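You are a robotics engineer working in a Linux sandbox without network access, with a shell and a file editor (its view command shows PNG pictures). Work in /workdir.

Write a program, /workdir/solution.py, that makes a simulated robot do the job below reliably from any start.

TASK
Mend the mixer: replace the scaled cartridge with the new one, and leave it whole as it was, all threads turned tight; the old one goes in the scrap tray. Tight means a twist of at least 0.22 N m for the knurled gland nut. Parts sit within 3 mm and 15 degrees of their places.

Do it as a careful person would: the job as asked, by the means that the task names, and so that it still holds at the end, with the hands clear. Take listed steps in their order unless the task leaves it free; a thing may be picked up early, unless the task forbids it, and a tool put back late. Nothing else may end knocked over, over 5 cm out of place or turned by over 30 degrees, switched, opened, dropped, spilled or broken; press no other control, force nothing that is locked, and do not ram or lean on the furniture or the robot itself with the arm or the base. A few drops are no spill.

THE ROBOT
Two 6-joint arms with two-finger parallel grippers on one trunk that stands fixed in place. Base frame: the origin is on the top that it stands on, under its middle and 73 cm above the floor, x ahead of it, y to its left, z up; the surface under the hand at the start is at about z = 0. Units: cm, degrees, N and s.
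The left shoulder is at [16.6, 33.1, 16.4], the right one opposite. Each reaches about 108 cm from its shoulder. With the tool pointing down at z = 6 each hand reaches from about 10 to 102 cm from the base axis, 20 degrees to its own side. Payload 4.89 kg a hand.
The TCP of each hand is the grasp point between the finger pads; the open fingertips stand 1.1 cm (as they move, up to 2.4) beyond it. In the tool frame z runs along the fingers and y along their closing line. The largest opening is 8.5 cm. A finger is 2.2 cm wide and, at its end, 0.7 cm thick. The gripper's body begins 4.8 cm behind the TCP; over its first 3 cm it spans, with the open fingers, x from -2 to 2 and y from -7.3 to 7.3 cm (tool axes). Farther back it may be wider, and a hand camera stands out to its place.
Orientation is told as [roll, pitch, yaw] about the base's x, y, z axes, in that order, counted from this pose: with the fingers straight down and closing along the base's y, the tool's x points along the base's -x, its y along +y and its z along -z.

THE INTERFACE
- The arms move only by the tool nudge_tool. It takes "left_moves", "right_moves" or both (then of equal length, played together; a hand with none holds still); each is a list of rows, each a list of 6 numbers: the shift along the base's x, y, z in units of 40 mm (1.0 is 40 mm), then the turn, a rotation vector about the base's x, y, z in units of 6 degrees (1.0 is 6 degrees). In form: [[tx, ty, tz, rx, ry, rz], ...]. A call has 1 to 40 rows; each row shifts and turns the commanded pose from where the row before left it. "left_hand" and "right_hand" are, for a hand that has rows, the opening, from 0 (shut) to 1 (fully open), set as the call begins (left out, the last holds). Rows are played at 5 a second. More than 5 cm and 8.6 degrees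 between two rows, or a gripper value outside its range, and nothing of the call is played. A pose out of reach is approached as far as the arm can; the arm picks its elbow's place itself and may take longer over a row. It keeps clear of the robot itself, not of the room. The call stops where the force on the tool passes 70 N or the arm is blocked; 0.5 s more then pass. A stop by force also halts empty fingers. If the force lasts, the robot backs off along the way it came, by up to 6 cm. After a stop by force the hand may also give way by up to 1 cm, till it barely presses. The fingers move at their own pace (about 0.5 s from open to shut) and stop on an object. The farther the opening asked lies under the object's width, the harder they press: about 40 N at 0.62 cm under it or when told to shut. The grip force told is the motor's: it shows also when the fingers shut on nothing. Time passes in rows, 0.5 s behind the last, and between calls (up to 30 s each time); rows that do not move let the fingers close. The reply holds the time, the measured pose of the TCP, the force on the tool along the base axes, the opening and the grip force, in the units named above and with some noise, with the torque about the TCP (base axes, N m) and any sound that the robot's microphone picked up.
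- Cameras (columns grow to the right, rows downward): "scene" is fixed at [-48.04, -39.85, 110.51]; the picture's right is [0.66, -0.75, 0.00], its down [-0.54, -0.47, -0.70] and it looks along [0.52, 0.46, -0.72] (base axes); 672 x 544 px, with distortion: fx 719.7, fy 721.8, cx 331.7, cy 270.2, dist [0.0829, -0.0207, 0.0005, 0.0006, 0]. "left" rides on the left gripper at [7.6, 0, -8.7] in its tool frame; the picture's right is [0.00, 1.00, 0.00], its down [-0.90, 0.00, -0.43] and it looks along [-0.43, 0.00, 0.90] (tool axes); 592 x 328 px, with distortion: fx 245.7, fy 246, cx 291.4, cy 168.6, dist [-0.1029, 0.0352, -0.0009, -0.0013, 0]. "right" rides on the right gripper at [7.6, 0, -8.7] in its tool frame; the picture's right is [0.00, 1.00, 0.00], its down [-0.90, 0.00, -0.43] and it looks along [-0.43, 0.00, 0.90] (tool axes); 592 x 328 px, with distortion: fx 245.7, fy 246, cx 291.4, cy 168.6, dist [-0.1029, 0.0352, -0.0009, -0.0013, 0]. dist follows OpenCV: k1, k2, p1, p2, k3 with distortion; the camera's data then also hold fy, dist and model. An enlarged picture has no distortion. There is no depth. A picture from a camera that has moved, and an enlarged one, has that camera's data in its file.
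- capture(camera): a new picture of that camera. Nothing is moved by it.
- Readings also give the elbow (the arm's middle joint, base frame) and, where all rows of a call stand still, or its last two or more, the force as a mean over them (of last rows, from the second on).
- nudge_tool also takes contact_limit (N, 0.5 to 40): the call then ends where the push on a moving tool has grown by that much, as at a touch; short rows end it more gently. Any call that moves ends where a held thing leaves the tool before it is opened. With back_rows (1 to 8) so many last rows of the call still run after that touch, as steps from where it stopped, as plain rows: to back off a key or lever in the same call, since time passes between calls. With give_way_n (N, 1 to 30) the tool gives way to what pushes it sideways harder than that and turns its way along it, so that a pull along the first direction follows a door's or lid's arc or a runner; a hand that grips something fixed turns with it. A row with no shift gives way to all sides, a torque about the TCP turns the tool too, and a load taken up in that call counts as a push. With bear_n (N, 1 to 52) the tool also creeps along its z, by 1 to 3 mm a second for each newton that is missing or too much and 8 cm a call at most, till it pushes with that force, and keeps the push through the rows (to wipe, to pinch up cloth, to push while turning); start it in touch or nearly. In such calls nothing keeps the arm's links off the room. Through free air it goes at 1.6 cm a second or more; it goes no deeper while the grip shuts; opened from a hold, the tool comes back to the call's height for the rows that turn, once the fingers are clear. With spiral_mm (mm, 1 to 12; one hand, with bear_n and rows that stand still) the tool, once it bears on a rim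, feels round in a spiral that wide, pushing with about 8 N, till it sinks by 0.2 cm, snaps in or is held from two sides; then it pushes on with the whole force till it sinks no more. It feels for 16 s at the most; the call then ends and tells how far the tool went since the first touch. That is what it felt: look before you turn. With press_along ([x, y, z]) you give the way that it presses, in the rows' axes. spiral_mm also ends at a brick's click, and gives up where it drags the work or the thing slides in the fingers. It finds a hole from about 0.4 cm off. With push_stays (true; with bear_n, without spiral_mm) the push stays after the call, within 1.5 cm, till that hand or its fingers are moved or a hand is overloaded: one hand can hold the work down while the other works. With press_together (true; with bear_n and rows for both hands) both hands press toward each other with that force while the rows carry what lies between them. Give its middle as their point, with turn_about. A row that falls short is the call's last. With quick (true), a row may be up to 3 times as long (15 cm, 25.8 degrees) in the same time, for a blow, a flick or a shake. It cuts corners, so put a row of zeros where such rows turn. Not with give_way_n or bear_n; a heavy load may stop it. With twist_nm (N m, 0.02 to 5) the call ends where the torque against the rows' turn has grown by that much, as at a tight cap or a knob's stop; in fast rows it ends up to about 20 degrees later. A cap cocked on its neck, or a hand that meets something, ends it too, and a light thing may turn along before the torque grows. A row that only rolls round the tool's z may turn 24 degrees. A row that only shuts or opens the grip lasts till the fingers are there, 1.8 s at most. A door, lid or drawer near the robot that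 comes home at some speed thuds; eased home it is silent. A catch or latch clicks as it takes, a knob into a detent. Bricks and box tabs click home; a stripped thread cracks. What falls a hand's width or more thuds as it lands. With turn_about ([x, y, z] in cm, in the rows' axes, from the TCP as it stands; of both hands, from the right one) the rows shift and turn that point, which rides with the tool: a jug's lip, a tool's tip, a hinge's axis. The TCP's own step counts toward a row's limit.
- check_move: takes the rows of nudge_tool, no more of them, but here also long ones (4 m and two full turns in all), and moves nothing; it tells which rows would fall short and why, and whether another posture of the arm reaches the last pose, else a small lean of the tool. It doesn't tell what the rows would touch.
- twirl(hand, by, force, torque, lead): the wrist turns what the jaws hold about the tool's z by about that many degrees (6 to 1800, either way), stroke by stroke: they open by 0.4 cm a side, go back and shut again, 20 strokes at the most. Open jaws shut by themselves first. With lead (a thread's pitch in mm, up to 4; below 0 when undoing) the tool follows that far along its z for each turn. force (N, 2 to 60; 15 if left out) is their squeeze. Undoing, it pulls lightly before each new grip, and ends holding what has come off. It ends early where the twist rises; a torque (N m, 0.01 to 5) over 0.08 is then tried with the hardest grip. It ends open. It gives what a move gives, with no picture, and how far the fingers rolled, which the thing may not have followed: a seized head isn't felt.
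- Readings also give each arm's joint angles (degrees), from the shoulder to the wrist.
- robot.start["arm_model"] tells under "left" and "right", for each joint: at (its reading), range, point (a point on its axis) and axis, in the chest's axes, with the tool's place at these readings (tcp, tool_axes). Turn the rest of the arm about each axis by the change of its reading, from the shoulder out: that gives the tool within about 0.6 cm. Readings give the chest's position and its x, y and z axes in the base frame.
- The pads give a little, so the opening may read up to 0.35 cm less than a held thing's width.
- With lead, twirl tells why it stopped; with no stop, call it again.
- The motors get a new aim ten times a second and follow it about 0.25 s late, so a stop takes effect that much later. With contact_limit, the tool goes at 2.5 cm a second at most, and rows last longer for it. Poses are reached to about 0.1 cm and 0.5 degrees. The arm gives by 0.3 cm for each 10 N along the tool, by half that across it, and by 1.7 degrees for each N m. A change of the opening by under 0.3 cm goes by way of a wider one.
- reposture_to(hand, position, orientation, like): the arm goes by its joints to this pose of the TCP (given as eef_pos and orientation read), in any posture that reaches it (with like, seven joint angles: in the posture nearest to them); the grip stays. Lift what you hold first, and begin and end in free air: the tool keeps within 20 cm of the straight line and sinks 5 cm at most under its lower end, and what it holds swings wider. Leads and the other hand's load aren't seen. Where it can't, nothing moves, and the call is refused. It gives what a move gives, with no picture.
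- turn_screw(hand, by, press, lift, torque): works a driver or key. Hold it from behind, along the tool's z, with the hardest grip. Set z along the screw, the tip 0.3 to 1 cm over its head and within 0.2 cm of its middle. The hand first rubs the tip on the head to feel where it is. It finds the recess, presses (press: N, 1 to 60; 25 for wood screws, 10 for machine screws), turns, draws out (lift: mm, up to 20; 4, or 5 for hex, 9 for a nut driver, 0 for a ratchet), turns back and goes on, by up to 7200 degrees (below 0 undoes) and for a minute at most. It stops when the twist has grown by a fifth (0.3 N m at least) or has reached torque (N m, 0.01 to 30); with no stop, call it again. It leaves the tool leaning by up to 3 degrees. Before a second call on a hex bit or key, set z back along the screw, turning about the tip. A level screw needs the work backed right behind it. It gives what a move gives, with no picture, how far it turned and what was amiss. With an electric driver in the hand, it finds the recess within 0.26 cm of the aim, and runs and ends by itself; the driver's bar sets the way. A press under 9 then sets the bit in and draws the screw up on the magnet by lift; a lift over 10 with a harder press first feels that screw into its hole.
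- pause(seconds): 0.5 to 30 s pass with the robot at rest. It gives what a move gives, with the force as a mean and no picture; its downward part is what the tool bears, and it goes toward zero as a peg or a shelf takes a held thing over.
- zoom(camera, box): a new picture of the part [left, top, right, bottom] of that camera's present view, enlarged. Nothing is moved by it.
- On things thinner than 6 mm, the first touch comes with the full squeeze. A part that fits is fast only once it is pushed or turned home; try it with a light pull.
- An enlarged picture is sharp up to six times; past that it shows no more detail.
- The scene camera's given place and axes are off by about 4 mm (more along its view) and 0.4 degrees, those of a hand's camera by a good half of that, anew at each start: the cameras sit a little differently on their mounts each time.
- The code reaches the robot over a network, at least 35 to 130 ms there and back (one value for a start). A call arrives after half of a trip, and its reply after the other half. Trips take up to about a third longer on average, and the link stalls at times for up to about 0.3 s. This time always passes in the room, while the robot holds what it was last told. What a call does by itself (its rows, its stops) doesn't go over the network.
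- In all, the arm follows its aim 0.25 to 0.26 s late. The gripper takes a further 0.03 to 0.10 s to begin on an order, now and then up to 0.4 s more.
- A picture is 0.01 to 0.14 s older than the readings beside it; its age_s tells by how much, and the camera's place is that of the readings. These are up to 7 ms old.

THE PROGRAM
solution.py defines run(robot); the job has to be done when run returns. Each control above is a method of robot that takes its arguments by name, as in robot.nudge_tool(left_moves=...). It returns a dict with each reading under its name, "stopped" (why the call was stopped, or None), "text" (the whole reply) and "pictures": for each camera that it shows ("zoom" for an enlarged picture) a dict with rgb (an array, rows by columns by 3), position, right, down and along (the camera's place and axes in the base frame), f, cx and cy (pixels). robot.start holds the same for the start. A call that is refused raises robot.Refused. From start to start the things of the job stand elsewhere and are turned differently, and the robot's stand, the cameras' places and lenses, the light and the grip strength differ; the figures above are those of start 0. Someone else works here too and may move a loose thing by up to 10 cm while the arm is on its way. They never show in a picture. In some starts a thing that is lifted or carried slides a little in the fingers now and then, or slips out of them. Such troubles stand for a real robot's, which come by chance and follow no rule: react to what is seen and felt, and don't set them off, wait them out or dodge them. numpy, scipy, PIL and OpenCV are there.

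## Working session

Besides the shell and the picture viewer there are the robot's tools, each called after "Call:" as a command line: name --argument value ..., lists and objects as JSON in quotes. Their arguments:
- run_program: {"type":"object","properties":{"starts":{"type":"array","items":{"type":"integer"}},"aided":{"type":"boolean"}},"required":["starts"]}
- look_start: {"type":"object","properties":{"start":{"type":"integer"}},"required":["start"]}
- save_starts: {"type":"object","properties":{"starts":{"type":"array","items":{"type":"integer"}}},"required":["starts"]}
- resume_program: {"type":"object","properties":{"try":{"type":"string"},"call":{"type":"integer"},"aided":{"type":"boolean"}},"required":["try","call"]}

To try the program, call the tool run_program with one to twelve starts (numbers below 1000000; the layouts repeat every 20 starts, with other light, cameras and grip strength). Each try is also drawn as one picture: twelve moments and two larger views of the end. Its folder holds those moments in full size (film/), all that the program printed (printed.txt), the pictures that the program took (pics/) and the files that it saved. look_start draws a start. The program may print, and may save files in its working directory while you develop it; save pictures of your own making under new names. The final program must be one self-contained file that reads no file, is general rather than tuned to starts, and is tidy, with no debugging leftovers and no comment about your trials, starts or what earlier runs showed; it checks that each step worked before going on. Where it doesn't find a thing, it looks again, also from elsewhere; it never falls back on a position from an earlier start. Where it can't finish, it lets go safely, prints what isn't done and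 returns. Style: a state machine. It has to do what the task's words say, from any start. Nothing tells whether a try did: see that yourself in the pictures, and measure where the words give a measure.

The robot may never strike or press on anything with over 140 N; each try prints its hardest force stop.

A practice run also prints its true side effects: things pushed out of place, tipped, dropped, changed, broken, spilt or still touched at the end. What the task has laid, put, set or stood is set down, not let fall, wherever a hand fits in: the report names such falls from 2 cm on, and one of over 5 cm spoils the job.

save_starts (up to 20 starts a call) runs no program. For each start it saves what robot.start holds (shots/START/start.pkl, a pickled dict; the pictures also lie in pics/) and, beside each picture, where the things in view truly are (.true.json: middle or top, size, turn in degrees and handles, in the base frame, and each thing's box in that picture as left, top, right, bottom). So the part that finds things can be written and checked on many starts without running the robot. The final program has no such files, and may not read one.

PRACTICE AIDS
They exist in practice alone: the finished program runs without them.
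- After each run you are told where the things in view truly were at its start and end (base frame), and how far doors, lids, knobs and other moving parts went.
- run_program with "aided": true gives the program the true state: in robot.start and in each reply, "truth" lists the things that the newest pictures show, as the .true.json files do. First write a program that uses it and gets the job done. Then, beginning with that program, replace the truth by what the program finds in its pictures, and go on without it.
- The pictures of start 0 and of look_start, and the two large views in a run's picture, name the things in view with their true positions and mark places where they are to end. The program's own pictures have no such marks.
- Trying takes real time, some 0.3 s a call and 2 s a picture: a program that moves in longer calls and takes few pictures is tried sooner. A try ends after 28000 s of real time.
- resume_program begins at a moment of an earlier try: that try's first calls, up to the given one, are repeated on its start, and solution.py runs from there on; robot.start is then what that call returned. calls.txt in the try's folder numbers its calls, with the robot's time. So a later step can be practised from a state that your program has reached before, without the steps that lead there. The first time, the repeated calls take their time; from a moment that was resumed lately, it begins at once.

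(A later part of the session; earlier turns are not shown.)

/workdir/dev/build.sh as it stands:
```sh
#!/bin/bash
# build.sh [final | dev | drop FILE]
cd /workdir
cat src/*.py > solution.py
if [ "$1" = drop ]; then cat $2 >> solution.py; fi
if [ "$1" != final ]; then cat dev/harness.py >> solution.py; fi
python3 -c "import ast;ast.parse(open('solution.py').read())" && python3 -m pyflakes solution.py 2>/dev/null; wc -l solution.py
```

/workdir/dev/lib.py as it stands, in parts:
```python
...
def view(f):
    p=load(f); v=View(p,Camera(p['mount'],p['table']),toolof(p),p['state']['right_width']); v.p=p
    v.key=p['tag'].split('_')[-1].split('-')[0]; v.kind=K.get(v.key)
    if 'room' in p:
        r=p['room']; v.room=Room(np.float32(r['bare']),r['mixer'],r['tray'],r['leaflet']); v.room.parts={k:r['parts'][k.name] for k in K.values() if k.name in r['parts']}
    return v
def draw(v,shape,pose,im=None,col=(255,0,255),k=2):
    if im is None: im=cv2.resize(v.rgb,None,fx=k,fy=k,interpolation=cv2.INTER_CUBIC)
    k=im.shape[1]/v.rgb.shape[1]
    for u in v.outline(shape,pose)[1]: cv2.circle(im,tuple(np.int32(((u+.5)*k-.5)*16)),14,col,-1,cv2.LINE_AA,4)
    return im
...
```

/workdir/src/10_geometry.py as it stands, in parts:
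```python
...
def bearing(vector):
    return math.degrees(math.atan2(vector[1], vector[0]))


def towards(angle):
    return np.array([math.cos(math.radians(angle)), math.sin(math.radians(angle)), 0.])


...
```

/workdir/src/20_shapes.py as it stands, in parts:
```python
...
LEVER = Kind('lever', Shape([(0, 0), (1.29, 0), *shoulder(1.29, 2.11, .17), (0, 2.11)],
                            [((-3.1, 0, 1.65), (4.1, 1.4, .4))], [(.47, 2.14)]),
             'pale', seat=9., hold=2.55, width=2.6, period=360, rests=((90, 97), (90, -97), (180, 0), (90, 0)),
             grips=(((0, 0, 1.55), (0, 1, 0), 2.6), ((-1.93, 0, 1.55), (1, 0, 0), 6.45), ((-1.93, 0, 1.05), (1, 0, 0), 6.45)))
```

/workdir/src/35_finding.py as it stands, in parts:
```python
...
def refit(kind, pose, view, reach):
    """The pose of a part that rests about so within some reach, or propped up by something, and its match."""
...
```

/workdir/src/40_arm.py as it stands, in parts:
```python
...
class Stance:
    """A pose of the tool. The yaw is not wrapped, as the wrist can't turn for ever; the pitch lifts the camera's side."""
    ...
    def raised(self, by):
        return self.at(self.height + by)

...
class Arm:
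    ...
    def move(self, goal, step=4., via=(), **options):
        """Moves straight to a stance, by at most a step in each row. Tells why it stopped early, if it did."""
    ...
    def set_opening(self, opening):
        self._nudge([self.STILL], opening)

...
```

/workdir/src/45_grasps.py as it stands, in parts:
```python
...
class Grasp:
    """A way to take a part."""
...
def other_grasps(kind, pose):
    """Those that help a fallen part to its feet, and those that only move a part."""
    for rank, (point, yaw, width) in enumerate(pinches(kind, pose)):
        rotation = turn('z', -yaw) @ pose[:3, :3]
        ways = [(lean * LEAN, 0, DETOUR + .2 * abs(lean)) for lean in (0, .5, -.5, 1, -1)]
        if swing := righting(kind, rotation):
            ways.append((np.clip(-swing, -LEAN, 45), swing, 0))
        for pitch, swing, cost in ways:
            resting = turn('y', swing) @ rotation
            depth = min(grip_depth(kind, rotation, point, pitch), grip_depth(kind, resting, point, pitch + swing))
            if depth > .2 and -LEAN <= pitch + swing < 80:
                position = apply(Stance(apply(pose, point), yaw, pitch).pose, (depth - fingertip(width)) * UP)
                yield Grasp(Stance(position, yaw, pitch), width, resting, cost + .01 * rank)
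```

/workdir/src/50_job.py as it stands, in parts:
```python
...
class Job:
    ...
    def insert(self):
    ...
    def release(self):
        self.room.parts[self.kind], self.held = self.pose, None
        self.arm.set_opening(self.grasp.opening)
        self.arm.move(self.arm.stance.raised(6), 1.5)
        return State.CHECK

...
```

```bash
cd /workdir; grep -v "check right" runs/033_start229/log.txt | sed 's/head pan.*//' | cut -c1-175 | head -175
```

```text
## STOW lever-tab 1 t 117.7
## SEARCH lever-tab 1 t 117.7
2 nudge {moves: 1, hand: 1.0} t=118.7 p=[29.01, -9.07, 23.99] o=[0.2, -0.2, 9.3] F=[0.5, -0.4, -0.6] T=-0.03 w=8.51 gf=0.0 
3 capture search_lever-tab
4 zoom search_lever-tab
##    find_resting lever 0.86 foot [28.98 -8.99  2.14] tilt 180 yaw 148 | err [ 0.01  0.08 -0.03] tilt 180 dyaw -178 (3.2s)
5 zoom search_lever-tab
##    find_resting lever 0.32 foot [29.06 -1.52  2.94] tilt 180 yaw 0 | err [-3.47  8.57  0.77] tilt 180 dyaw 34 (3.5s)
6 zoom search_lever-tab
##    find_resting lever 0.00 None (2.9s)
## APPROACH lever-tab 1 t 118.7
8 nudge {moves: 20, hand: 1.0} t=133.6 p=[30.87, -9.37, 16.1] o=[0.2, -30.4, -122.8] F=[0.7, 0.3, 0.3] T=0.04 w=8.51 gf=0.1 
9 nudge {moves: 3} t=134.8 p=[30.91, -9.2, 9.26] o=[0.2, -30.6, -122.7] F=[0.8, 0.3, -0.1] T=-0.04 w=8.51 gf=0.1 
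10 zoom approach_lever-tab
##    refit lever 0.63 foot [28.98 -8.98  2.14] tilt 180 yaw 149 | err [ 0.04  0.12 -0.03] tilt 180 dyaw -177 (0.2s)
##    find_resting lever 0.71 foot [28.99 -8.98  2.14] tilt 180 yaw 145 | err [-0.04  0.   -0.03] tilt 180 dyaw 179 (3.5s)
11 nudge {moves: 5, hand: 0.99} t=140.2 p=[30.9, -9.47, 5.61] o=[0.0, -30.4, -125.3] F=[0.0, 0.0, -0.9] T=-0.04 w=8.51 gf=0.0 
12 zoom approach_lever-tab
##    refit lever 0.63 foot [29.03 -8.96  2.14] tilt 180 yaw 151 | err [ 0.11  0.19 -0.03] tilt 180 dyaw -175 (0.2s)
##    find_resting lever 0.65 foot [29.03 -8.97  2.14] tilt 180 yaw 52 | err [-2.77 -0.38 -0.03] tilt 180 dyaw 86 (3.5s)
## GRIP lever-tab 1 t 140.2
13 nudge {moves: 1, hand: 0.99} t=144.7 p=[31.07, -9.24, 5.62] o=[-0.1, -30.3, -119.6] F=[-0.4, -0.1, 0.1] T=0.03 w=8.51 gf=0.0 
14 nudge {moves: 12, contact_limit: 6} t=147.7 p=[31.08, -9.31, 2.25] o=[-0.1, -30.4, -119.6] F=[0.5, 0.1, -0.1] T=-0.02 w=8.51 gf=0.1 
15 nudge {moves: 1, hand: 0.0} t=149.5 p=[31.12, -9.2, 2.59] o=[0.0, -30.5, -119.4] F=[-1.6, 0.4, 12.7] T=0.05 w=2.59 gf=36.4 
16 nudge {moves: 1, hand: 0.99} t=151.1 p=[31.11, -9.2, 2.58] o=[0.0, -30.4, -119.5] F=[0.5, 0.5, -0.1] T=-0.04 w=8.47 gf=0.1 
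17 nudge {moves: 6} t=152.9 p=[31.0, -9.24, 8.18] o=[0.0, -30.3, -119.5] F=[0.0, -0.2, 0.1] T=-0.02 w=8.47 gf=0.1 
## SEARCH lever-tab 2 t 152.9
19 nudge {moves: 4} t=154.4 p=[31.07, -9.24, 15.95] o=[0.0, -30.3, -119.5] F=[-0.1, 0.3, 0.3] T=0.01 w=8.47 gf=0.0 
20 nudge {moves: 8, hand: 1.0} t=156.6 p=[29.0, -8.85, 23.96] o=[0.3, -0.4, -79.6] F=[0.6, -0.2, -0.1] T=-0.02 w=8.47 gf=0.0 
21 capture search_lever-tab
22 zoom search_lever-tab
##    find_resting lever 0.85 foot [ 30.38 -10.46   2.14] tilt 180 yaw 137 | err [-0.    0.13 -0.03] tilt 180 dyaw -178 (3.4s)
23 zoom search_lever-tab
##    find_resting lever 0.47 foot [25.58 -1.41  2.02] tilt 85 yaw -89 | err [-7.3  12.41  0.84] tilt 180 dyaw -44 (3.1s)
## APPROACH lever-tab 2 t 156.6
30 nudge {moves: 31, hand: 1.0} t=170.9 p=[30.21, -10.41, 16.05] o=[0.4, -0.4, 137.0] F=[-0.7, 0.2, -0.1] T=0.0 w=8.47 gf=0.0 
31 nudge {moves: 3} t=172.1 p=[30.28, -10.37, 9.37] o=[-0.1, -0.3, 137.4] F=[0.6, 0.7, -0.1] T=-0.03 w=8.47 gf=0.1 
32 zoom approach_lever-tab
##    refit lever 0.81 foot [ 30.41 -10.53   2.14] tilt 180 yaw 138 | err [ 0.03  0.07 -0.03] tilt 180 dyaw -177 (0.2s)
##    find_resting lever 0.81 foot [ 30.41 -10.53   2.14] tilt 180 yaw 138 | err [ 0.03  0.07 -0.03] tilt 180 dyaw -177 (3.3s)
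33 nudge {moves: 5, hand: 0.54} t=177.3 p=[30.29, -10.48, 5.5] o=[-0.1, -0.3, 137.4] F=[0.2, -0.9, -0.1] T=-0.03 w=4.65 gf=0.1 
34 zoom approach_lever-tab
##    refit lever 0.72 foot [ 30.38 -10.52   2.14] tilt 180 yaw 137 | err [-0.01  0.05 -0.03] tilt 180 dyaw -178 (0.2s)
##    find_resting lever 0.72 foot [ 30.38 -10.52   2.14] tilt 180 yaw 137 | err [-0.01  0.05 -0.03] tilt 180 dyaw -178 (2.6s)
## GRIP lever-tab 2 t 177.3
35 nudge {moves: 1, hand: 0.54} t=181.0 p=[30.29, -10.53, 5.53] o=[-0.2, -0.3, 136.5] F=[0.1, -0.6, -0.2] T=-0.01 w=4.65 gf=0.1 
36 nudge {moves: 11, contact_limit: 6} t=183.8 p=[30.29, -10.5, 2.47] o=[-0.2, -0.3, 136.5] F=[0.5, 0.5, -0.7] T=-0.01 w=4.65 gf=0.2 
37 nudge {moves: 1, hand: 0.0} t=184.8 p=[30.29, -10.49, 2.48] o=[-0.2, -0.3, 136.5] F=[0.6, -0.3, 0.5] T=0.0 w=2.59 gf=38.3 
## LIFT lever-tab 1 t 184.8
38 nudge {moves: 5} t=186.4 p=[30.38, -10.44, 3.87] o=[-0.2, -0.3, 136.5] F=[-0.1, 0.2, -1.4] T=0.01 w=2.59 gf=37.5 
39 nudge {moves: 9} t=188.3 p=[30.34, -10.53, 11.04] o=[-0.2, -0.3, 136.5] F=[0.1, -1.1, 0.4] T=-0.02 w=0.01 gf=31.1 
## RECOVER lever-tab 1 t 188.3
40 nudge {moves: 1, hand: 0.54} t=189.3 p=[30.35, -10.52, 11.05] o=[-0.2, -0.3, 136.5] F=[0.7, -0.9, 0.5] T=0.03 w=4.65 gf=0.0 
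41 nudge {moves: 4} t=190.7 p=[30.33, -10.59, 15.95] o=[-0.3, -0.3, 136.5] F=[-0.1, -0.3, 0.3] T=-0.01 w=4.65 gf=0.0 
42 pause {seconds: 2} t=193.2 p=[30.33, -10.57, 15.98] o=[-0.2, -0.3, 136.5] F=[-0.7, 1.3, -0.4] T=-0.05 w=4.65 gf=0.0 
## SEARCH lever-tab 3 t 193.2
44 nudge {moves: 40, hand: 1.0} t=201.9 p=[30.3, -10.56, 23.97] o=[-0.2, 0.2, -136.7] F=[1.0, -0.1, 0.1] T=-0.02 w=8.53 gf=0.1 
45 nudge {moves: 1, hand: 1.0} t=202.9 p=[30.45, -10.75, 24.15] o=[-0.2, 0.2, -143.1] F=[-0.6, 0.3, 0.8] T=-0.01 w=8.53 gf=0.1 
46 capture search_lever-tab
47 zoom search_lever-tab
##    find_resting lever 0.76 foot [ 30.36 -10.58   2.14] tilt 180 yaw 139 | err [ 0.02  0.06 -0.03] tilt 180 dyaw -178 (3.6s)
48 zoom search_lever-tab
##    find_resting lever 0.52 foot [26.02 -0.17  2.24] tilt 96 yaw 178 | err [-3.92 10.6   0.76] tilt 180 dyaw -139 (3.1s)
49 zoom search_lever-tab
##    find_resting lever 0.65 foot [32.57 -0.91  2.19] tilt 93 yaw -89 | err [ 1.8  12.9   0.67] tilt 180 dyaw -46 (3.3s)
## APPROACH lever-tab 3 t 202.9
56 nudge {moves: 5, hand: 1.0} t=215.6 p=[32.1, -11.32, 16.21] o=[0.0, -30.1, -131.2] F=[-0.2, 0.6, -1.3] T=-0.01 w=8.53 gf=0.1 
57 nudge {moves: 3} t=216.8 p=[32.05, -11.38, 9.31] o=[0.0, -30.1, -131.3] F=[-0.3, -1.0, -0.2] T=-0.01 w=8.53 gf=0.0 
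58 zoom approach_lever-tab
##    refit lever 0.66 foot [ 30.33 -10.57   2.14] tilt 180 yaw 140 | err [ 0.02  0.09 -0.03] tilt 180 dyaw -177 (0.2s)
##    find_resting lever 0.66 foot [ 30.33 -10.58   2.14] tilt 180 yaw 140 | err [ 0.01  0.09 -0.03] tilt 180 dyaw -177 (3.4s)
59 nudge {moves: 5, hand: 0.99} t=222.1 p=[32.11, -11.31, 5.69] o=[-0.1, -30.2, -129.7] F=[0.2, 0.4, 1.4] T=0.0 w=8.53 gf=0.2 
60 zoom approach_lever-tab
##    refit lever 0.62 foot [ 30.38 -10.52   2.14] tilt 180 yaw 142 | err [ 0.09  0.18 -0.03] tilt 180 dyaw -175 (0.2s)
##    find_resting lever 0.65 foot [ 30.37 -10.53   2.14] tilt 180 yaw 46 | err [-2.77 -0.02 -0.03] tilt 180 dyaw 89 (3.0s)
## GRIP lever-tab 3 t 222.1
61 nudge {moves: 1, hand: 0.99} t=226.2 p=[32.24, -11.22, 5.7] o=[-0.1, -30.2, -128.7] F=[-0.5, -0.5, 0.8] T=0.02 w=8.53 gf=0.1 
62 nudge {moves: 12, contact_limit: 6} t=229.2 p=[32.23, -11.15, 2.34] o=[-0.1, -30.2, -128.7] F=[-0.1, 0.1, -0.2] T=0.0 w=8.53 gf=0.1 
63 nudge {moves: 1, hand: 0.0} t=230.6 p=[32.36, -11.1, 2.63] o=[0.0, -30.0, -128.7] F=[1.3, 1.2, 6.5] T=0.03 w=2.57 gf=37.5 
64 nudge {moves: 1, hand: 0.99} t=232.2 p=[32.34, -11.12, 2.62] o=[-0.1, -30.1, -128.7] F=[-0.2, 0.6, 0.3] T=-0.02 w=8.53 gf=0.0 
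65 nudge {moves: 6} t=233.9 p=[32.18, -11.24, 8.37] o=[-0.1, -30.1, -128.7] F=[0.0, 0.3, -0.3] T=0.01 w=8.53 gf=0.0 
## SEARCH lever-tab 4 t 233.9
67 nudge {moves: 4} t=235.4 p=[32.19, -11.24, 16.13] o=[-0.1, -30.0, -128.7] F=[-0.2, 0.2, 0.0] T=0.04 w=8.53 gf=0.0 
68 nudge {moves: 18, hand: 1.0} t=239.6 p=[30.25, -10.42, 24.04] o=[0.0, 0.2, -8.2] F=[0.8, 0.0, 0.2] T=0.0 w=8.53 gf=0.2 
69 capture search_lever-tab
70 zoom search_lever-tab
##    find_resting lever 0.87 foot [ 31.48 -12.18   2.14] tilt 180 yaw 124 | err [ 0.05  0.02 -0.03] tilt 180 dyaw -178 (3.5s)
## APPROACH lever-tab 4 t 239.6
77 nudge {moves: 19, hand: 1.0} t=248.4 p=[31.28, -12.24, 15.99] o=[-0.2, 0.0, 124.0] F=[-0.3, 0.2, -0.7] T=-0.02 w=8.53 gf=0.1 
78 nudge {moves: 3} t=249.8 p=[31.38, -12.2, 9.45] o=[-0.1, 0.0, 123.8] F=[1.3, 0.0, 0.6] T=-0.01 w=8.53 gf=0.0 
79 zoom approach_lever-tab
##    refit lever 0.80 foot [ 31.44 -12.21   2.14] tilt 180 yaw 124 | err [ 0.02 -0.01 -0.03] tilt 180 dyaw -178 (0.2s)
##    find_resting lever 0.75 foot [ 31.43 -12.21   2.14] tilt 180 yaw 119 | err [-0.12 -0.09 -0.03] tilt 180 dyaw 177 (3.0s)
80 nudge {moves: 5, hand: 0.54} t=254.7 p=[31.35, -12.24, 5.47] o=[-0.1, 0.0, 124.3] F=[0.2, -0.7, 0.2] T=-0.01 w=4.6 gf=0.2 
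81 zoom approach_lever-tab
##    refit lever 0.77 foot [ 31.44 -12.19   2.14] tilt 180 yaw 123 | err [-0.   -0.   -0.03] tilt 180 dyaw -179 (0.2s)
##    find_resting lever 0.77 foot [ 31.44 -12.19   2.14] tilt 180 yaw 123 | err [-0.   -0.01 -0.03] tilt 180 dyaw -179 (3.3s)
## GRIP lever-tab 4 t 254.7
82 nudge {moves: 1, hand: 0.54} t=259.2 p=[31.37, -12.25, 5.43] o=[-0.2, 0.0, 123.3] F=[0.9, -0.3, 0.0] T=0.02 w=4.6 gf=0.1 
83 nudge {moves: 10, contact_limit: 6} t=261.8 p=[31.42, -12.23, 2.53] o=[-0.2, 0.0, 123.3] F=[0.4, 0.1, 0.0] T=0.0 w=4.6 gf=0.0 
84 nudge {moves: 1, hand: 0.0} t=263.3 p=[31.42, -12.23, 2.54] o=[-0.2, 0.0, 123.3] F=[-0.5, 0.0, -0.4] T=-0.03 w=2.59 gf=37.9 
## LIFT lever-tab 2 t 263.3
85 nudge {moves: 5} t=264.9 p=[31.34, -12.24, 4.07] o=[-0.2, 0.0, 123.3] F=[-1.2, 0.5, -1.3] T=0.03 w=2.59 gf=37.6 
86 nudge {moves: 8} t=267.0 p=[31.4, -12.21, 15.94] o=[-0.2, 0.0, 123.3] F=[-0.1, 0.5, -1.6] T=0.0 w=2.59 gf=38.2 
87 zoom lift_lever-tab
##    find_in_hand lever 0.68 foot [ 31.4  -12.18  15.48] tilt 180 yaw 124 | err [-0.03  0.11  0.01] tilt 180 dyaw -179 (0.1s)
## SET_DOWN lever-tab 1 t 267.0
90 nudge {moves: 18} t=271.8 p=[29.03, -8.94, 16.02] o=[-0.1, 0.1, -0.4] F=[0.8, -0.7, -0.7] T=-0.01 w=2.59 gf=38.1 
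91 capture set_down_lever-tab
92 zoom set_down_lever-tab
##    find_in_hand lever 0.67 foot [29.05 -8.95 15.56] tilt 180 yaw -1 | err [ 0.02 -0.02 -0.11] tilt 180 dyaw -180 (0.1s)
93 nudge {moves: 8} t=274.4 p=[29.01, -8.94, 4.74] o=[0.2, 0.2, 0.7] F=[-0.2, -1.0, -0.6] T=0.0 w=2.59 gf=37.8 
94 nudge {moves: 5, contact_limit: 5} t=276.0 p=[29.05, -8.94, 3.36] o=[0.2, 0.2, 0.7] F=[-0.3, -0.3, -0.3] T=0.0 w=2.59 gf=38.2 
95 nudge {moves: 19, contact_limit: 4} t=278.4 p=[29.05, -8.95, 2.53] o=[0.1, 0.2, 0.7] F=[-0.5, 0.4, 0.0] T=-0.02 w=2.59 gf=37.7 
## RELEASE lever-tab 1 t 278.4
96 nudge {moves: 1, hand: 0.54} t=279.4 p=[29.05, -8.95, 2.53] o=[0.1, 0.2, 0.7] F=[0.6, 0.1, -0.9] T=0.01 w=4.68 gf=0.0 
97 nudge {moves: 4} t=280.8 p=[28.97, -9.08, 8.47] o=[-0.3, 0.1, 0.7] F=[0.6, 0.4, -0.5] T=0.01 w=4.68 gf=0.0 
## CHECK lever-tab 1 t 280.8
## SEARCH lever-tab 5 t 280.8
99 nudge {moves: 3} t=282.1 p=[28.86, -9.14, 15.94] o=[-0.2, 0.1, 0.7] F=[-0.5, -0.3, 0.0] T=0.03 w=4.64 gf=0.1 
100 nudge {moves: 23, hand: 1.0} t=287.3 p=[29.03, -8.99, 24.01] o=[-0.3, -0.2, 160.7] F=[0.8, 0.4, 1.0] T=0.02 w=8.53 gf=0.1 
101 capture search_lever-tab
102 zoom search_lever-tab
##    find_resting lever 0.73 foot [29.01 -8.94  2.14] tilt 180 yaw -1 | err [-0.02 -0.01 -0.03] tilt 180 dyaw 179 (3.5s)
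## APPROACH lever-tab 5 t 287.3
104 nudge {moves: 12, hand: 1.0} t=294.2 p=[27.08, -9.66, 15.95] o=[-0.3, -30.0, 89.2] F=[1.0, 0.5, 0.3] T=-0.01 w=8.53 gf=0.0 
105 nudge {moves: 3} t=295.4 p=[27.15, -9.6, 9.14] o=[-0.2, -30.1, 89.2] F=[0.2, 0.1, 0.8] T=-0.03 w=8.53 gf=0.0 
106 zoom approach_lever-tab
##    refit lever 0.64 foot [29.04 -8.94  2.14] tilt 180 yaw 3 | err [ 0.01 -0.13 -0.03] tilt 180 dyaw -177 (0.2s)
##    find_resting lever 0.64 foot [29.04 -8.94  2.14] tilt 180 yaw 3 | err [ 0.01 -0.13 -0.03] tilt 180 dyaw -177 (3.2s)
107 nudge {moves: 5, hand: 0.99} t=300.6 p=[27.08, -9.74, 5.51] o=[-0.2, -30.0, 92.9] F=[-0.2, -0.9, -0.2] T=0.02 w=8.53 gf=0.0 
108 zoom approach_lever-tab
##    refit lever 0.63 foot [29.03 -8.97  2.14] tilt 180 yaw 4 | err [ 0.01 -0.2  -0.03] tilt 180 dyaw -176 (0.2s)
##    find_resting lever 0.63 foot [29.03 -8.97  2.14] tilt 180 yaw 4 | err [ 0.01 -0.2  -0.03] tilt 180 dyaw -176 (3.3s)
## GRIP lever-tab 5 t 300.6
109 nudge {moves: 1, hand: 0.99} t=305.0 p=[27.18, -9.86, 5.49] o=[-0.2, -30.0, 93.9] F=[0.0, -0.1, 0.2] T=-0.01 w=8.53 gf=0.1 
110 nudge {moves: 11, contact_limit: 6} t=307.8 p=[27.2, -9.64, 2.13] o=[-0.1, -30.0, 93.8] F=[0.1, 0.4, 0.4] T=0.0 w=8.53 gf=0.1 
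111 nudge {moves: 1, hand: 0.0} t=309.5 p=[27.2, -9.69, 2.19] o=[-0.2, -30.0, 93.9] F=[0.4, 0.1, 0.0] T=0.01 w=6.49 gf=37.5 
## LIFT lever-tab 3 t 309.5
112 nudge {moves: 5} t=311.1 p=[27.18, -9.8, 3.75] o=[-0.2, -30.0, 93.9] F=[0.2, 0.3, -0.2] T=0.02 w=6.49 gf=37.3 
113 nudge {moves: 9} t=313.2 p=[27.01, -9.79, 12.35] o=[-0.5, -30.1, 94.4] F=[0.5, 0.8, 0.8] T=0.04 w=0.0 gf=29.1 
## RECOVER lever-tab 2 t 313.2
114 nudge {moves: 1, hand: 0.99} t=314.6 p=[27.02, -9.79, 12.34] o=[-0.5, -30.1, 94.4] F=[0.4, -0.1, 0.0] T=0.01 w=8.45 gf=0.2 
115 nudge {moves: 3} t=315.8 p=[27.09, -9.74, 16.0] o=[-0.1, -30.2, 94.1] F=[-0.1, -0.4, 0.3] T=0.0 w=8.45 gf=0.0 
116 pause {seconds: 2} t=318.4 p=[27.09, -9.74, 15.98] o=[0.0, -30.3, 94.1] F=[0.7, 0.2, -0.1] T=0.0 w=8.45 gf=0.0 
## SEARCH lever-tab 6 t 318.4
118 nudge {moves: 24, hand: 1.0} t=323.9 p=[28.96, -9.08, 23.89] o=[-0.1, -0.1, -65.9] F=[0.1, -0.5, -0.5] T=0.01 w=8.45 gf=0.1 
119 capture search_lever-tab
120 zoom search_lever-tab
##    find_resting lever 0.77 foot [ 26.33 -11.05   2.14] tilt 180 yaw -10 | err [ 0.03 -0.01 -0.03] tilt 180 dyaw 178 (3.7s)
## APPROACH lever-tab 6 t 323.9
127 nudge {moves: 8, hand: 1.0} t=330.7 p=[26.42, -11.11, 15.92] o=[-0.2, -0.1, -10.4] F=[0.2, -0.6, 0.2] T=-0.04 w=8.45 gf=0.1 
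128 nudge {moves: 3} t=331.8 p=[26.46, -11.09, 9.39] o=[-0.3, 0.0, -10.3] F=[0.2, 0.1, 0.1] T=0.02 w=8.45 gf=0.0 
129 zoom approach_lever-tab
##    refit lever 0.83 foot [ 26.26 -11.04   2.14] tilt 180 yaw -9 | err [-0.05 -0.04 -0.03] tilt 180 dyaw 179 (0.2s)
##    find_resting lever 0.83 foot [ 26.26 -11.04   2.14] tilt 180 yaw -9 | err [-0.05 -0.04 -0.03] tilt 180 dyaw 179 (2.4s)
130 nudge {moves: 5, hand: 0.54} t=336.2 p=[26.42, -11.13, 5.38] o=[-0.4, 0.1, -8.8] F=[0.0, 0.5, 0.5] T=-0.02 w=4.66 gf=0.1 
131 zoom approach_lever-tab
##    refit lever 0.81 foot [ 26.28 -11.03   2.14] tilt 180 yaw -9 | err [-0.03 -0.04 -0.03] tilt 180 dyaw 179 (0.1s)
##    find_resting lever 0.81 foot [ 26.28 -11.03   2.14] tilt 180 yaw -9 | err [-0.03 -0.04 -0.03] tilt 180 dyaw 179 (3.0s)
## GRIP lever-tab 6 t 336.2
132 nudge {moves: 1, hand: 0.54} t=340.2 p=[26.41, -11.13, 5.4] o=[-0.4, 0.1, -8.8] F=[0.5, 0.2, -0.4] T=-0.05 w=4.66 gf=0.0 
133 nudge {moves: 10, contact_limit: 6} t=342.8 p=[26.29, -11.08, 2.4] o=[-0.4, 0.1, -8.8] F=[1.5, 0.5, -0.7] T=0.02 w=4.66 gf=0.1 
134 nudge {moves: 1, hand: 0.0} t=344.3 p=[26.28, -11.06, 2.44] o=[-0.3, 0.1, -8.8] F=[0.0, 0.5, -0.1] T=0.02 w=2.58 gf=37.6 
## LIFT lever-tab 4 t 344.3
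135 nudge {moves: 5} t=345.9 p=[26.25, -11.02, 3.97] o=[-0.3, 0.0, -8.8] F=[-0.3, -0.1, -0.7] T=-0.01 w=2.58 gf=37.6 
136 nudge {moves: 9} t=348.3 p=[26.29, -11.11, 16.11] o=[-0.4, 0.1, -8.8] F=[-0.2, -1.2, -1.1] T=-0.04 w=2.58 gf=37.9 
137 zoom lift_lever-tab
##    find_in_hand lever 0.66 foot [ 26.28 -11.1   15.76] tilt 180 yaw -8 | err [ 0.07 -0.03 -0.01] tilt 179 dyaw -179 (0.1s)
## SET_DOWN lever-tab 2 t 348.3
140 nudge {moves: 2} t=349.7 p=[29.0, -9.0, 16.08] o=[0.0, 0.1, -0.8] F=[0.0, 0.3, -0.3] T=0.0 w=2.58 gf=37.9 
141 capture set_down_lever-tab
142 zoom set_down_lever-tab
##    find_in_hand lever 0.60 foot [29.   -8.99 15.72] tilt 180 yaw -0 | err [ 0.07  0.02 -0.05] tilt 179 dyaw -179 (0.1s)
143 nudge {moves: 8} t=352.2 p=[28.99, -9.06, 4.41] o=[0.0, 0.0, -0.8] F=[-0.6, 0.1, -0.9] T=-0.02 w=2.58 gf=37.7 
```

```bash
cd /workdir; grep -v "check right" runs/033_start229/log.txt | sed 's/head pan.*//' | cut -c1-175 | sed -n '/## SEARCH lever-tab 7/,/## SEARCH lever-tab 11/p' | grep -v "zoom\|capture\|refit"
```

```text
## SEARCH lever-tab 7 t 358.4
149 nudge {moves: 4} t=359.9 p=[28.88, -9.06, 15.9] o=[0.1, 0.0, -0.8] F=[-0.9, 0.0, -0.7] T=0.05 w=4.66 gf=0.0 
150 nudge {moves: 18, hand: 1.0} t=364.0 p=[28.94, -9.1, 23.91] o=[-0.1, 0.0, -120.5] F=[0.7, 0.2, 0.4] T=-0.02 w=8.51 gf=0.1 
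##    find_resting lever 0.73 foot [29.08 -9.01  2.14] tilt 180 yaw -4 | err [ 0.05  0.11 -0.03] tilt 180 dyaw 177 (3.7s)
##    find_resting lever 0.44 foot [25.74  0.15  2.16] tilt 94 yaw 154 | err [-1.09  7.95  2.9 ] tilt 180 dyaw -25 (3.5s)
## APPROACH lever-tab 7 t 364.0
155 nudge {moves: 30, hand: 1.0} t=378.4 p=[27.19, -9.63, 15.84] o=[-0.5, -30.3, 86.7] F=[0.1, 0.3, -0.4] T=-0.02 w=8.51 gf=0.1 
156 nudge {moves: 3} t=379.6 p=[27.11, -9.63, 9.02] o=[-0.4, -30.1, 86.6] F=[-0.1, 0.3, -0.1] T=-0.02 w=8.51 gf=0.0 
##    find_resting lever 0.62 foot [29.07 -9.08  2.14] tilt 180 yaw 2 | err [ 0.04 -0.13 -0.03] tilt 180 dyaw -177 (3.6s)
158 nudge {moves: 5, hand: 0.99} t=385.1 p=[27.27, -9.82, 5.38] o=[-0.3, -30.0, 92.2] F=[-0.7, 0.8, -0.3] T=-0.03 w=8.51 gf=0.1 
##    find_resting lever 0.65 foot [29.08 -9.14  2.14] tilt 180 yaw 3 | err [ 0.05 -0.24 -0.03] tilt 180 dyaw -176 (3.4s)
## GRIP lever-tab 7 t 385.1
160 nudge {moves: 1, hand: 0.99} t=389.6 p=[27.25, -9.92, 5.41] o=[-0.2, -30.0, 93.1] F=[0.4, -0.2, 0.2] T=0.01 w=8.51 gf=0.0 
161 nudge {moves: 11, contact_limit: 6} t=392.4 p=[27.31, -9.98, 2.19] o=[-0.3, -30.0, 93.1] F=[0.1, 0.5, -0.4] T=0.0 w=8.51 gf=0.0 
162 nudge {moves: 1, hand: 0.0} t=394.2 p=[27.36, -9.98, 2.64] o=[-0.1, -30.3, 93.3] F=[-0.9, -2.4, 16.3] T=0.08 w=2.57 gf=37.8 
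163 nudge {moves: 1, hand: 0.99} t=395.9 p=[27.35, -10.0, 2.62] o=[0.0, -30.2, 93.3] F=[0.1, 0.0, -0.3] T=0.01 w=8.42 gf=0.1 
164 nudge {moves: 6} t=397.7 p=[27.23, -9.91, 8.2] o=[0.0, -30.2, 93.3] F=[0.3, 0.7, 0.0] T=0.02 w=8.42 gf=0.0 
## SEARCH lever-tab 8 t 397.7
166 nudge {moves: 4} t=399.2 p=[27.19, -9.97, 15.87] o=[-0.3, -29.9, 93.2] F=[0.1, 0.5, -0.4] T=-0.02 w=8.42 gf=0.0 
167 nudge {moves: 13, hand: 1.0} t=402.4 p=[29.09, -9.13, 24.06] o=[-0.2, 0.0, 13.3] F=[0.1, -0.4, -0.7] T=0.0 w=8.42 gf=0.2 
##    find_resting lever 0.85 foot [27.33 -8.69  2.14] tilt 180 yaw -23 | err [ 0.06  0.07 -0.03] tilt 180 dyaw 179 (2.4s)
##    find_resting lever 0.40 foot [24.38 -5.89  1.27] tilt 89 yaw -30 | err [-1.69  1.22  2.11] tilt 180 dyaw 172 (2.4s)
##    find_resting lever 0.00 None (3.3s)
## APPROACH lever-tab 8 t 402.4
178 nudge {moves: 6, hand: 1.0} t=413.2 p=[27.38, -8.78, 16.04] o=[-0.3, 0.0, -22.9] F=[-1.4, 0.2, 0.0] T=0.0 w=8.42 gf=0.1 
179 nudge {moves: 3} t=414.4 p=[27.32, -8.68, 9.46] o=[-0.4, 0.0, -22.8] F=[-0.3, -0.4, 0.6] T=-0.01 w=8.42 gf=0.2 
##    find_resting lever 0.85 foot [27.25 -8.68  2.14] tilt 180 yaw -24 | err [-0.01  0.1  -0.03] tilt 180 dyaw 178 (3.3s)
181 nudge {moves: 5, hand: 0.54} t=419.7 p=[27.18, -8.61, 5.56] o=[-0.4, 0.0, -23.3] F=[-0.6, 0.4, -0.1] T=-0.03 w=4.66 gf=0.1 
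##    find_resting lever 0.81 foot [27.28 -8.72  2.14] tilt 180 yaw -23 | err [ 0.01  0.03 -0.03] tilt 180 dyaw 179 (2.7s)
## GRIP lever-tab 8 t 419.7
183 nudge {moves: 1, hand: 0.54} t=423.5 p=[27.27, -8.71, 5.59] o=[-0.3, 0.0, -22.8] F=[0.0, 0.6, -0.2] T=-0.01 w=4.66 gf=0.0 
184 nudge {moves: 11, contact_limit: 6} t=426.3 p=[27.36, -8.8, 2.54] o=[-0.4, 0.0, -22.8] F=[0.5, 0.1, -0.2] T=0.01 w=4.66 gf=0.1 
185 nudge {moves: 1, hand: 0.0} t=427.3 p=[27.36, -8.79, 2.55] o=[-0.3, 0.0, -22.3] F=[0.7, -0.6, 0.3] T=0.01 w=2.59 gf=37.3 
## LIFT lever-tab 5 t 427.3
186 nudge {moves: 5} t=428.9 p=[27.3, -8.8, 4.02] o=[-0.3, 0.0, -22.3] F=[1.3, 0.3, -1.2] T=0.01 w=2.59 gf=37.9 
187 nudge {moves: 8} t=431.1 p=[27.32, -8.81, 16.05] o=[-0.4, 0.0, -22.3] F=[0.3, -0.7, 0.2] T=0.02 w=2.59 gf=37.2 
##    find_in_hand lever 0.67 foot [27.23 -8.78 15.62] tilt 180 yaw -22 | err [ 0.04 -0.06 -0.05] tilt 179 dyaw -179 (0.2s)
## SET_DOWN lever-tab 3 t 431.1
191 nudge {moves: 4} t=432.9 p=[29.1, -9.02, 15.95] o=[-0.3, 0.1, -0.3] F=[-0.3, -0.4, -1.0] T=-0.01 w=2.59 gf=38.2 
##    find_in_hand lever 0.61 foot [29.01 -9.02 15.51] tilt 180 yaw 0 | err [ 0.08 -0.02 -0.05] tilt 179 dyaw -179 (0.1s)
194 nudge {moves: 8} t=435.5 p=[29.07, -8.98, 4.56] o=[-0.3, 0.1, -0.4] F=[0.5, 0.9, -0.8] T=0.03 w=2.59 gf=37.8 
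195 nudge {moves: 5, contact_limit: 5} t=437.1 p=[29.1, -9.04, 3.17] o=[-0.3, 0.0, 0.1] F=[-0.2, -0.2, -0.8] T=0.02 w=2.59 gf=37.8 
196 nudge {moves: 18, contact_limit: 4} t=439.2 p=[29.1, -9.04, 2.55] o=[-0.3, 0.1, 0.1] F=[0.4, -1.0, -0.1] T=0.0 w=2.59 gf=37.4 
## RELEASE lever-tab 3 t 439.2
197 nudge {moves: 1, hand: 0.54} t=440.2 p=[29.1, -9.05, 2.54] o=[-0.3, 0.1, 0.1] F=[-0.7, -0.4, -0.1] T=0.01 w=4.67 gf=0.0 
198 nudge {moves: 4} t=441.6 p=[29.16, -8.98, 8.5] o=[0.3, 0.0, 0.1] F=[-0.2, 0.0, -0.3] T=-0.01 w=4.64 gf=0.0 
## CHECK lever-tab 3 t 441.6
## SEARCH lever-tab 9 t 441.6
200 nudge {moves: 3} t=442.9 p=[29.09, -9.05, 15.91] o=[0.3, 0.0, 0.1] F=[0.6, 0.4, 0.1] T=0.01 w=4.64 gf=0.0 
201 nudge {moves: 6, hand: 1.0} t=444.7 p=[29.0, -9.04, 23.97] o=[0.0, -0.3, -40.2] F=[0.5, 0.3, 0.1] T=-0.01 w=8.52 gf=0.1 
##    find_resting lever 0.85 foot [29.03 -9.03  2.14] tilt 180 yaw -1 | err [ 0.    0.01 -0.03] tilt 180 dyaw 179 (3.3s)
##    find_resting lever 0.44 foot [24.5  -9.24  2.14] tilt 180 yaw -173 | err [-0.68 -0.01 -0.03] tilt 180 dyaw 7 (3.2s)
##    find_resting lever 0.00 None (3.2s)
## APPROACH lever-tab 9 t 444.7
207 nudge {moves: 6, hand: 1.0} t=456.8 p=[28.94, -8.89, 15.97] o=[0.2, -0.1, -1.3] F=[-0.4, -1.0, 0.5] T=0.01 w=8.52 gf=0.0 
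208 nudge {moves: 3} t=458.0 p=[28.88, -8.98, 9.45] o=[0.0, 0.1, -1.4] F=[-0.5, 0.2, -0.2] T=-0.03 w=8.52 gf=0.1 
##    find_resting lever 0.84 foot [28.98 -9.04  2.14] tilt 180 yaw 0 | err [-0.05 -0.04 -0.03] tilt 180 dyaw -180 (3.3s)
210 nudge {moves: 5, hand: 0.54} t=463.2 p=[28.92, -8.95, 5.51] o=[0.0, 0.1, -0.5] F=[0.3, -0.2, 0.4] T=0.01 w=4.66 gf=0.0 
##    find_resting lever 0.83 foot [28.95 -9.04  2.14] tilt 180 yaw -0 | err [-0.08 -0.04 -0.03] tilt 180 dyaw 180 (3.3s)
## GRIP lever-tab 9 t 463.2
212 nudge {moves: 1, hand: 0.54} t=467.6 p=[28.92, -8.95, 5.52] o=[0.1, 0.1, -0.5] F=[-0.2, -0.4, -0.2] T=0.05 w=4.66 gf=0.1 
213 nudge {moves: 11, contact_limit: 6} t=470.4 p=[28.92, -9.03, 2.48] o=[0.0, 0.1, -0.5] F=[0.2, -0.8, 0.5] T=-0.02 w=4.66 gf=0.1 
214 nudge {moves: 1, hand: 0.0} t=471.4 p=[28.92, -9.02, 2.49] o=[0.1, 0.1, -0.5] F=[0.8, 0.0, 0.6] T=0.01 w=2.59 gf=37.7 
## LIFT lever-tab 6 t 471.4
215 nudge {moves: 5} t=473.0 p=[28.94, -9.05, 3.94] o=[0.1, 0.1, -0.5] F=[0.4, -0.6, -0.3] T=-0.02 w=2.59 gf=37.7 
216 nudge {moves: 9} t=475.4 p=[28.99, -8.96, 16.09] o=[0.0, 0.1, -0.5] F=[0.5, -0.3, -1.2] T=0.02 w=2.59 gf=37.9 
##    find_in_hand lever 0.64 foot [29.03 -8.97 15.72] tilt 180 yaw 0 | err [0.   0.02 0.06] tilt 180 dyaw -180 (0.1s)
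## SET_DOWN lever-tab 4 t 475.4
220 nudge {moves: 1} t=476.5 p=[29.02, -8.85, 16.01] o=[0.0, 0.1, -0.9] F=[0.1, -0.3, -0.3] T=0.03 w=2.59 gf=37.6 
##    find_in_hand lever 0.65 foot [29.07 -8.86 15.64] tilt 180 yaw -0 | err [ 0.04  0.04 -0.03] tilt 180 dyaw 180 (0.1s)
223 nudge {moves: 8} t=479.1 p=[28.97, -8.94, 4.53] o=[0.0, 0.1, -1.0] F=[-0.3, 0.1, -0.9] T=0.03 w=2.59 gf=37.7 
224 nudge {moves: 5, contact_limit: 5} t=480.7 p=[29.0, -8.91, 3.12] o=[0.1, 0.0, -1.0] F=[0.6, 0.7, -1.0] T=0.03 w=2.59 gf=38.2 
225 nudge {moves: 18, contact_limit: 4} t=482.7 p=[28.96, -8.95, 2.49] o=[0.1, 0.1, -1.0] F=[-0.6, 0.0, 0.1] T=0.03 w=2.59 gf=37.9 
## RELEASE lever-tab 4 t 482.7
226 nudge {moves: 1, hand: 0.54} t=483.7 p=[28.96, -8.95, 2.49] o=[0.1, 0.1, -1.0] F=[-0.5, 0.5, -0.3] T=-0.01 w=4.67 gf=0.1 
227 nudge {moves: 4} t=485.0 p=[28.79, -8.79, 8.42] o=[0.1, 0.0, -1.0] F=[-0.6, 0.5, -0.2] T=-0.03 w=4.64 gf=0.0 
## CHECK lever-tab 4 t 485.0
## SEARCH lever-tab 10 t 485.0
229 nudge {moves: 4} t=486.5 p=[28.88, -8.89, 16.03] o=[0.1, 0.0, -1.0] F=[0.0, -0.7, -0.6] T=-0.02 w=4.69 gf=0.0 
230 nudge {moves: 3, hand: 1.0} t=487.7 p=[29.06, -9.05, 24.07] o=[0.2, 0.0, -1.0] F=[-0.2, 0.6, 0.1] T=-0.04 w=8.52 gf=0.0 
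##    find_resting lever 0.82 foot [29.06 -8.87  2.14] tilt 180 yaw -1 | err [ 0.03  0.05 -0.03] tilt 180 dyaw 179 (3.1s)
##    find_resting lever 0.46 foot [24.7  -9.89  1.24] tilt 88 yaw 139 | err [-2.3  -0.    2.12] tilt 180 dyaw -41 (3.2s)
## APPROACH lever-tab 10 t 487.7
235 nudge {moves: 3, hand: 1.0} t=495.9 p=[29.07, -8.89, 15.93] o=[0.0, 0.2, -0.5] F=[-0.5, 0.0, -0.7] T=-0.01 w=8.52 gf=0.0 
236 nudge {moves: 3} t=497.0 p=[28.94, -8.86, 9.47] o=[-0.1, 0.2, -0.5] F=[0.7, -0.6, 0.5] T=-0.01 w=8.52 gf=0.1 
##    find_resting lever 0.85 foot [29.04 -8.93  2.14] tilt 180 yaw -0 | err [ 0.01 -0.01 -0.03] tilt 180 dyaw 180 (3.0s)
238 nudge {moves: 5, hand: 0.54} t=502.0 p=[29.04, -8.87, 5.34] o=[0.0, 0.2, -0.5] F=[-0.4, -0.7, -0.7] T=0.0 w=4.62 gf=0.1 
##    find_resting lever 0.81 foot [29.01 -8.94  2.14] tilt 180 yaw -0 | err [-0.02 -0.03 -0.03] tilt 180 dyaw 180 (3.0s)
## GRIP lever-tab 10 t 502.0
240 nudge {moves: 1, hand: 0.54} t=506.1 p=[29.06, -8.96, 5.48] o=[0.0, 0.1, -0.5] F=[0.0, -0.1, 0.6] T=-0.04 w=4.62 gf=0.0 
241 nudge {moves: 10, contact_limit: 6} t=508.7 p=[29.08, -8.95, 2.52] o=[0.0, 0.2, -0.5] F=[-0.3, 0.5, 0.2] T=-0.04 w=4.62 gf=0.0 
242 nudge {moves: 1, hand: 0.0} t=509.7 p=[29.08, -8.95, 2.53] o=[0.0, 0.2, -0.5] F=[0.5, -0.2, 0.0] T=0.01 w=2.59 gf=37.9 
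## LIFT lever-tab 7 t 509.7
243 nudge {moves: 5} t=511.3 p=[29.07, -8.97, 4.04] o=[0.0, 0.2, -0.5] F=[-0.3, 0.2, -2.0] T=0.03 w=2.59 gf=37.4 
244 nudge {moves: 8} t=513.5 p=[29.0, -8.92, 15.92] o=[0.0, 0.2, -0.5] F=[-0.4, 0.7, -1.4] T=-0.01 w=2.59 gf=37.8 
##    find_in_hand lever 0.65 foot [28.94 -8.93 15.52] tilt 180 yaw -0 | err [ 0.01 -0.02  0.05] tilt 180 dyaw 180 (0.1s)
## SET_DOWN lever-tab 5 t 513.5
248 nudge {moves: 1} t=514.7 p=[29.0, -8.91, 15.9] o=[0.0, 0.2, -0.5] F=[0.3, 0.0, -0.5] T=-0.01 w=2.59 gf=37.4 
##    find_in_hand lever 0.66 foot [28.94 -8.92 15.5 ] tilt 180 yaw -0 | err [ 0.01 -0.01  0.03] tilt 180 dyaw 180 (0.1s)
251 nudge {moves: 8} t=517.3 p=[29.13, -8.93, 4.6] o=[0.0, 0.1, -0.5] F=[1.7, 0.2, -1.4] T=0.05 w=2.59 gf=38.0 
252 nudge {moves: 5, contact_limit: 5} t=518.9 p=[29.19, -8.92, 3.25] o=[0.0, 0.1, -0.5] F=[0.3, -1.1, -0.9] T=0.0 w=2.59 gf=37.8 
253 nudge {moves: 18, contact_limit: 4} t=521.1 p=[29.07, -8.99, 2.52] o=[0.0, 0.2, -0.5] F=[0.1, -0.1, 1.0] T=-0.01 w=2.59 gf=37.4 
## RELEASE lever-tab 5 t 521.1
254 nudge {moves: 1, hand: 0.54} t=522.1 p=[29.07, -8.98, 2.51] o=[0.0, 0.2, -0.5] F=[-0.4, -0.5, -0.2] T=0.02 w=4.67 gf=0.0 
255 nudge {moves: 4} t=523.5 p=[29.07, -9.05, 8.67] o=[0.0, 0.1, -0.5] F=[-0.3, -0.2, -0.5] T=0.0 w=4.65 gf=0.0 
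## CHECK lever-tab 5 t 523.5
## SEARCH lever-tab 11 t 523.5
```

```bash
cd /workdir/dev; cat > t9.py <<'EOF'
from lib import *
ims=[]
for n in ('010','012','157','159'):
    v=view(glob.glob('/workdir/runs/033_start229/%s_*.pkl'%n)[0])
    p0=v.room.parts[LEVER]
    pose,s=refit(LEVER,p0,v,1.5)
    print(n,pose[:3,3],bearing(pose[:3,0]),s,bearing(p0[:3,0]))
    ims.append(draw(v,LEVER.shape,pose,k=1.3))
im=np.vstack([np.hstack(ims[:2]),np.hstack(ims[2:])])
cv2.imwrite('/tmp/a.png',im[...,::-1])
EOF
python3 t9.py
```

```text
010 [28.98 -8.98  2.14] 149.06239665560233 0.6278524426345106 147.58870348187992
012 [29.03 -8.96  2.14] 150.6522885602685 0.6292322796015472 144.60395452413016
157 [29.07 -9.08  2.14] 1.6413093661869478 0.6201262750525521 -3.6149907572956894
159 [29.08 -9.14  2.14] 2.9607759294372404 0.6509247194142717 1.6413093661869478
```

View /tmp/a.png

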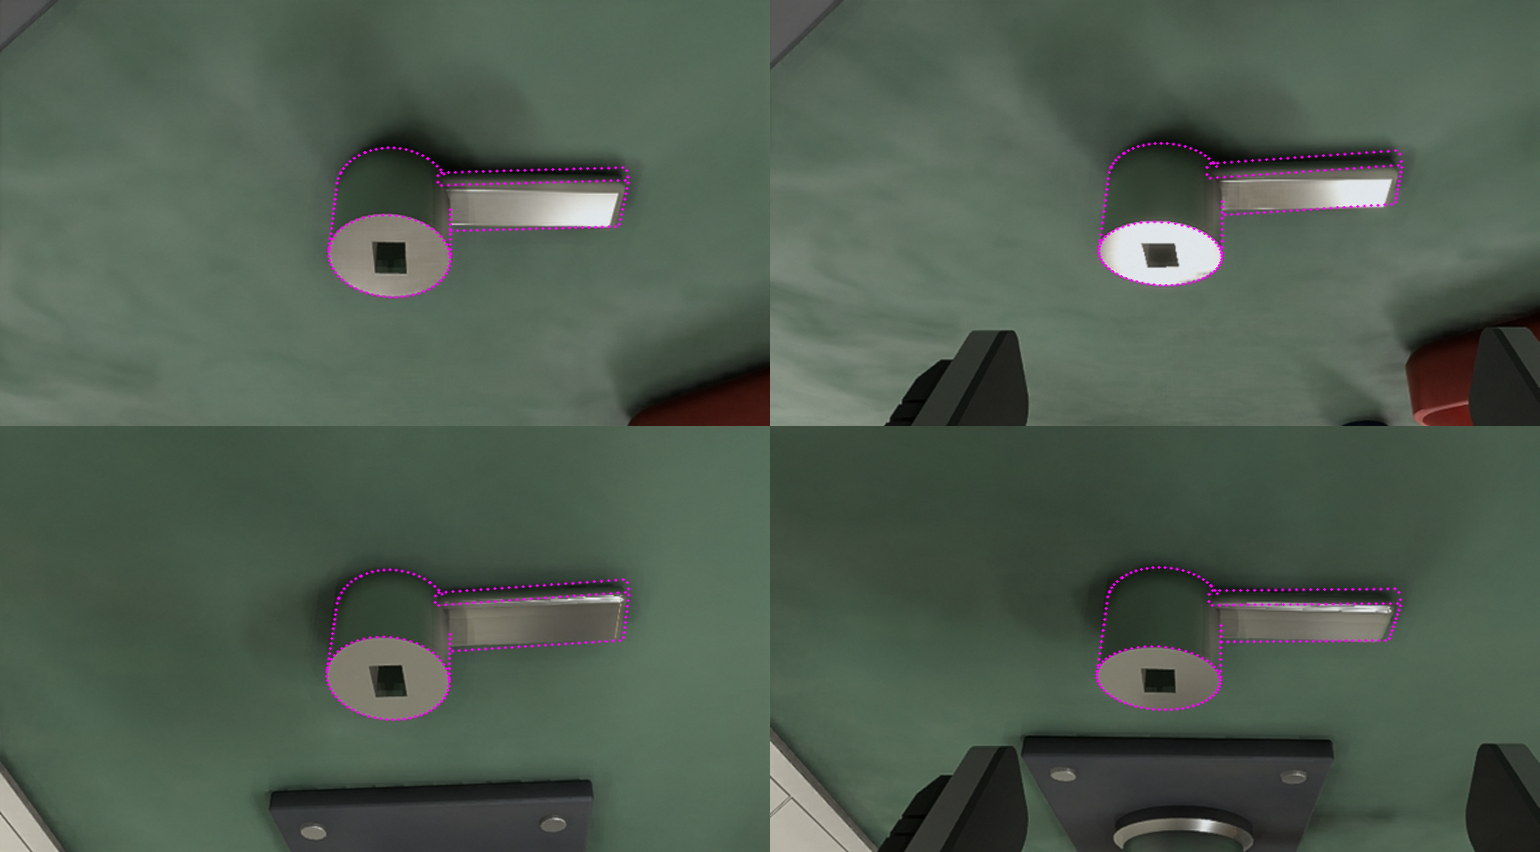

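```bash
cd /workdir; cat > /tmp/e.py <<'EOF'
import sys; sys.path.insert(0,'/workdir/dev'); from ed import *
J='50_job.py'
sub('45_grasps.py',"""                yield Grasp(Stance(position, yaw, pitch), width""","""                if kind is LEVER and swing and pose[2, 2] < -.9:
                    position += .5 * towards(yaw)       # only a pad's low corner meets the arm of an overturned lever
                yield Grasp(Stance(position, yaw, pitch), width""")
sub(J,"""        self.room.parts[self.kind], self.held = self.pose, None
        self.arm.set_opening(self.grasp.opening)
        self.arm.move(self.arm.stance.raised(6), 1.5)""","""        self.room.parts[self.kind], self.held, self.missed = self.pose, None, []
        self.arm.set_opening(self.grasp.opening)
        self.arm.move(self.arm.stance.raised(6), 1.5)""")
EOF
python3 /tmp/e.py; dev/build.sh drop dev/res.py
```

```text
1508 solution.py
```

Call:
resume_program --try "030_start229" --call 94 --aided true

```text
start 229: the program ran to its end; ended at 206 s after 58 calls; force stops 0; side effects: none; picture: runs/034_start229/film.png
truly, at the start (base frame, cm): new cartridge middle [24.0, -29.6, 3.2], turned -174.0 degrees; mixer lever middle [27.0, 5.0, 10.0], turned -90.0 degrees; chrome dome middle [29.0, 5.0, 6.9], turned -90.0 degrees; scrap tray top [34.5, -26.9, 0.4], turned -87.0 degrees; mixer leaflet middle [53.3, 9.3, 13.3], turned -100.0 degrees; scrap tray middle [34.5, -26.9, 1.3], turned -87.0 degrees
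truly, at the end (base frame, cm): mixer lever middle [27.0, 18.7, 1.1], turned -82.0 degrees; chrome dome middle [29.0, 5.0, 6.9], turned -90.0 degrees; scaled cartridge middle [29.0, 5.0, 7.2], turned -90.0 degrees; mixer leaflet middle [53.3, 9.3, 13.3], turned -100.0 degrees
[58] Done: the mixer is whole with its new cartridge, and the scaled one is in the tray.
[58] t 205.8 real 126 extra: sear:lever-tab#0 sear:lever-tab#27 ap gr li se re ch
```

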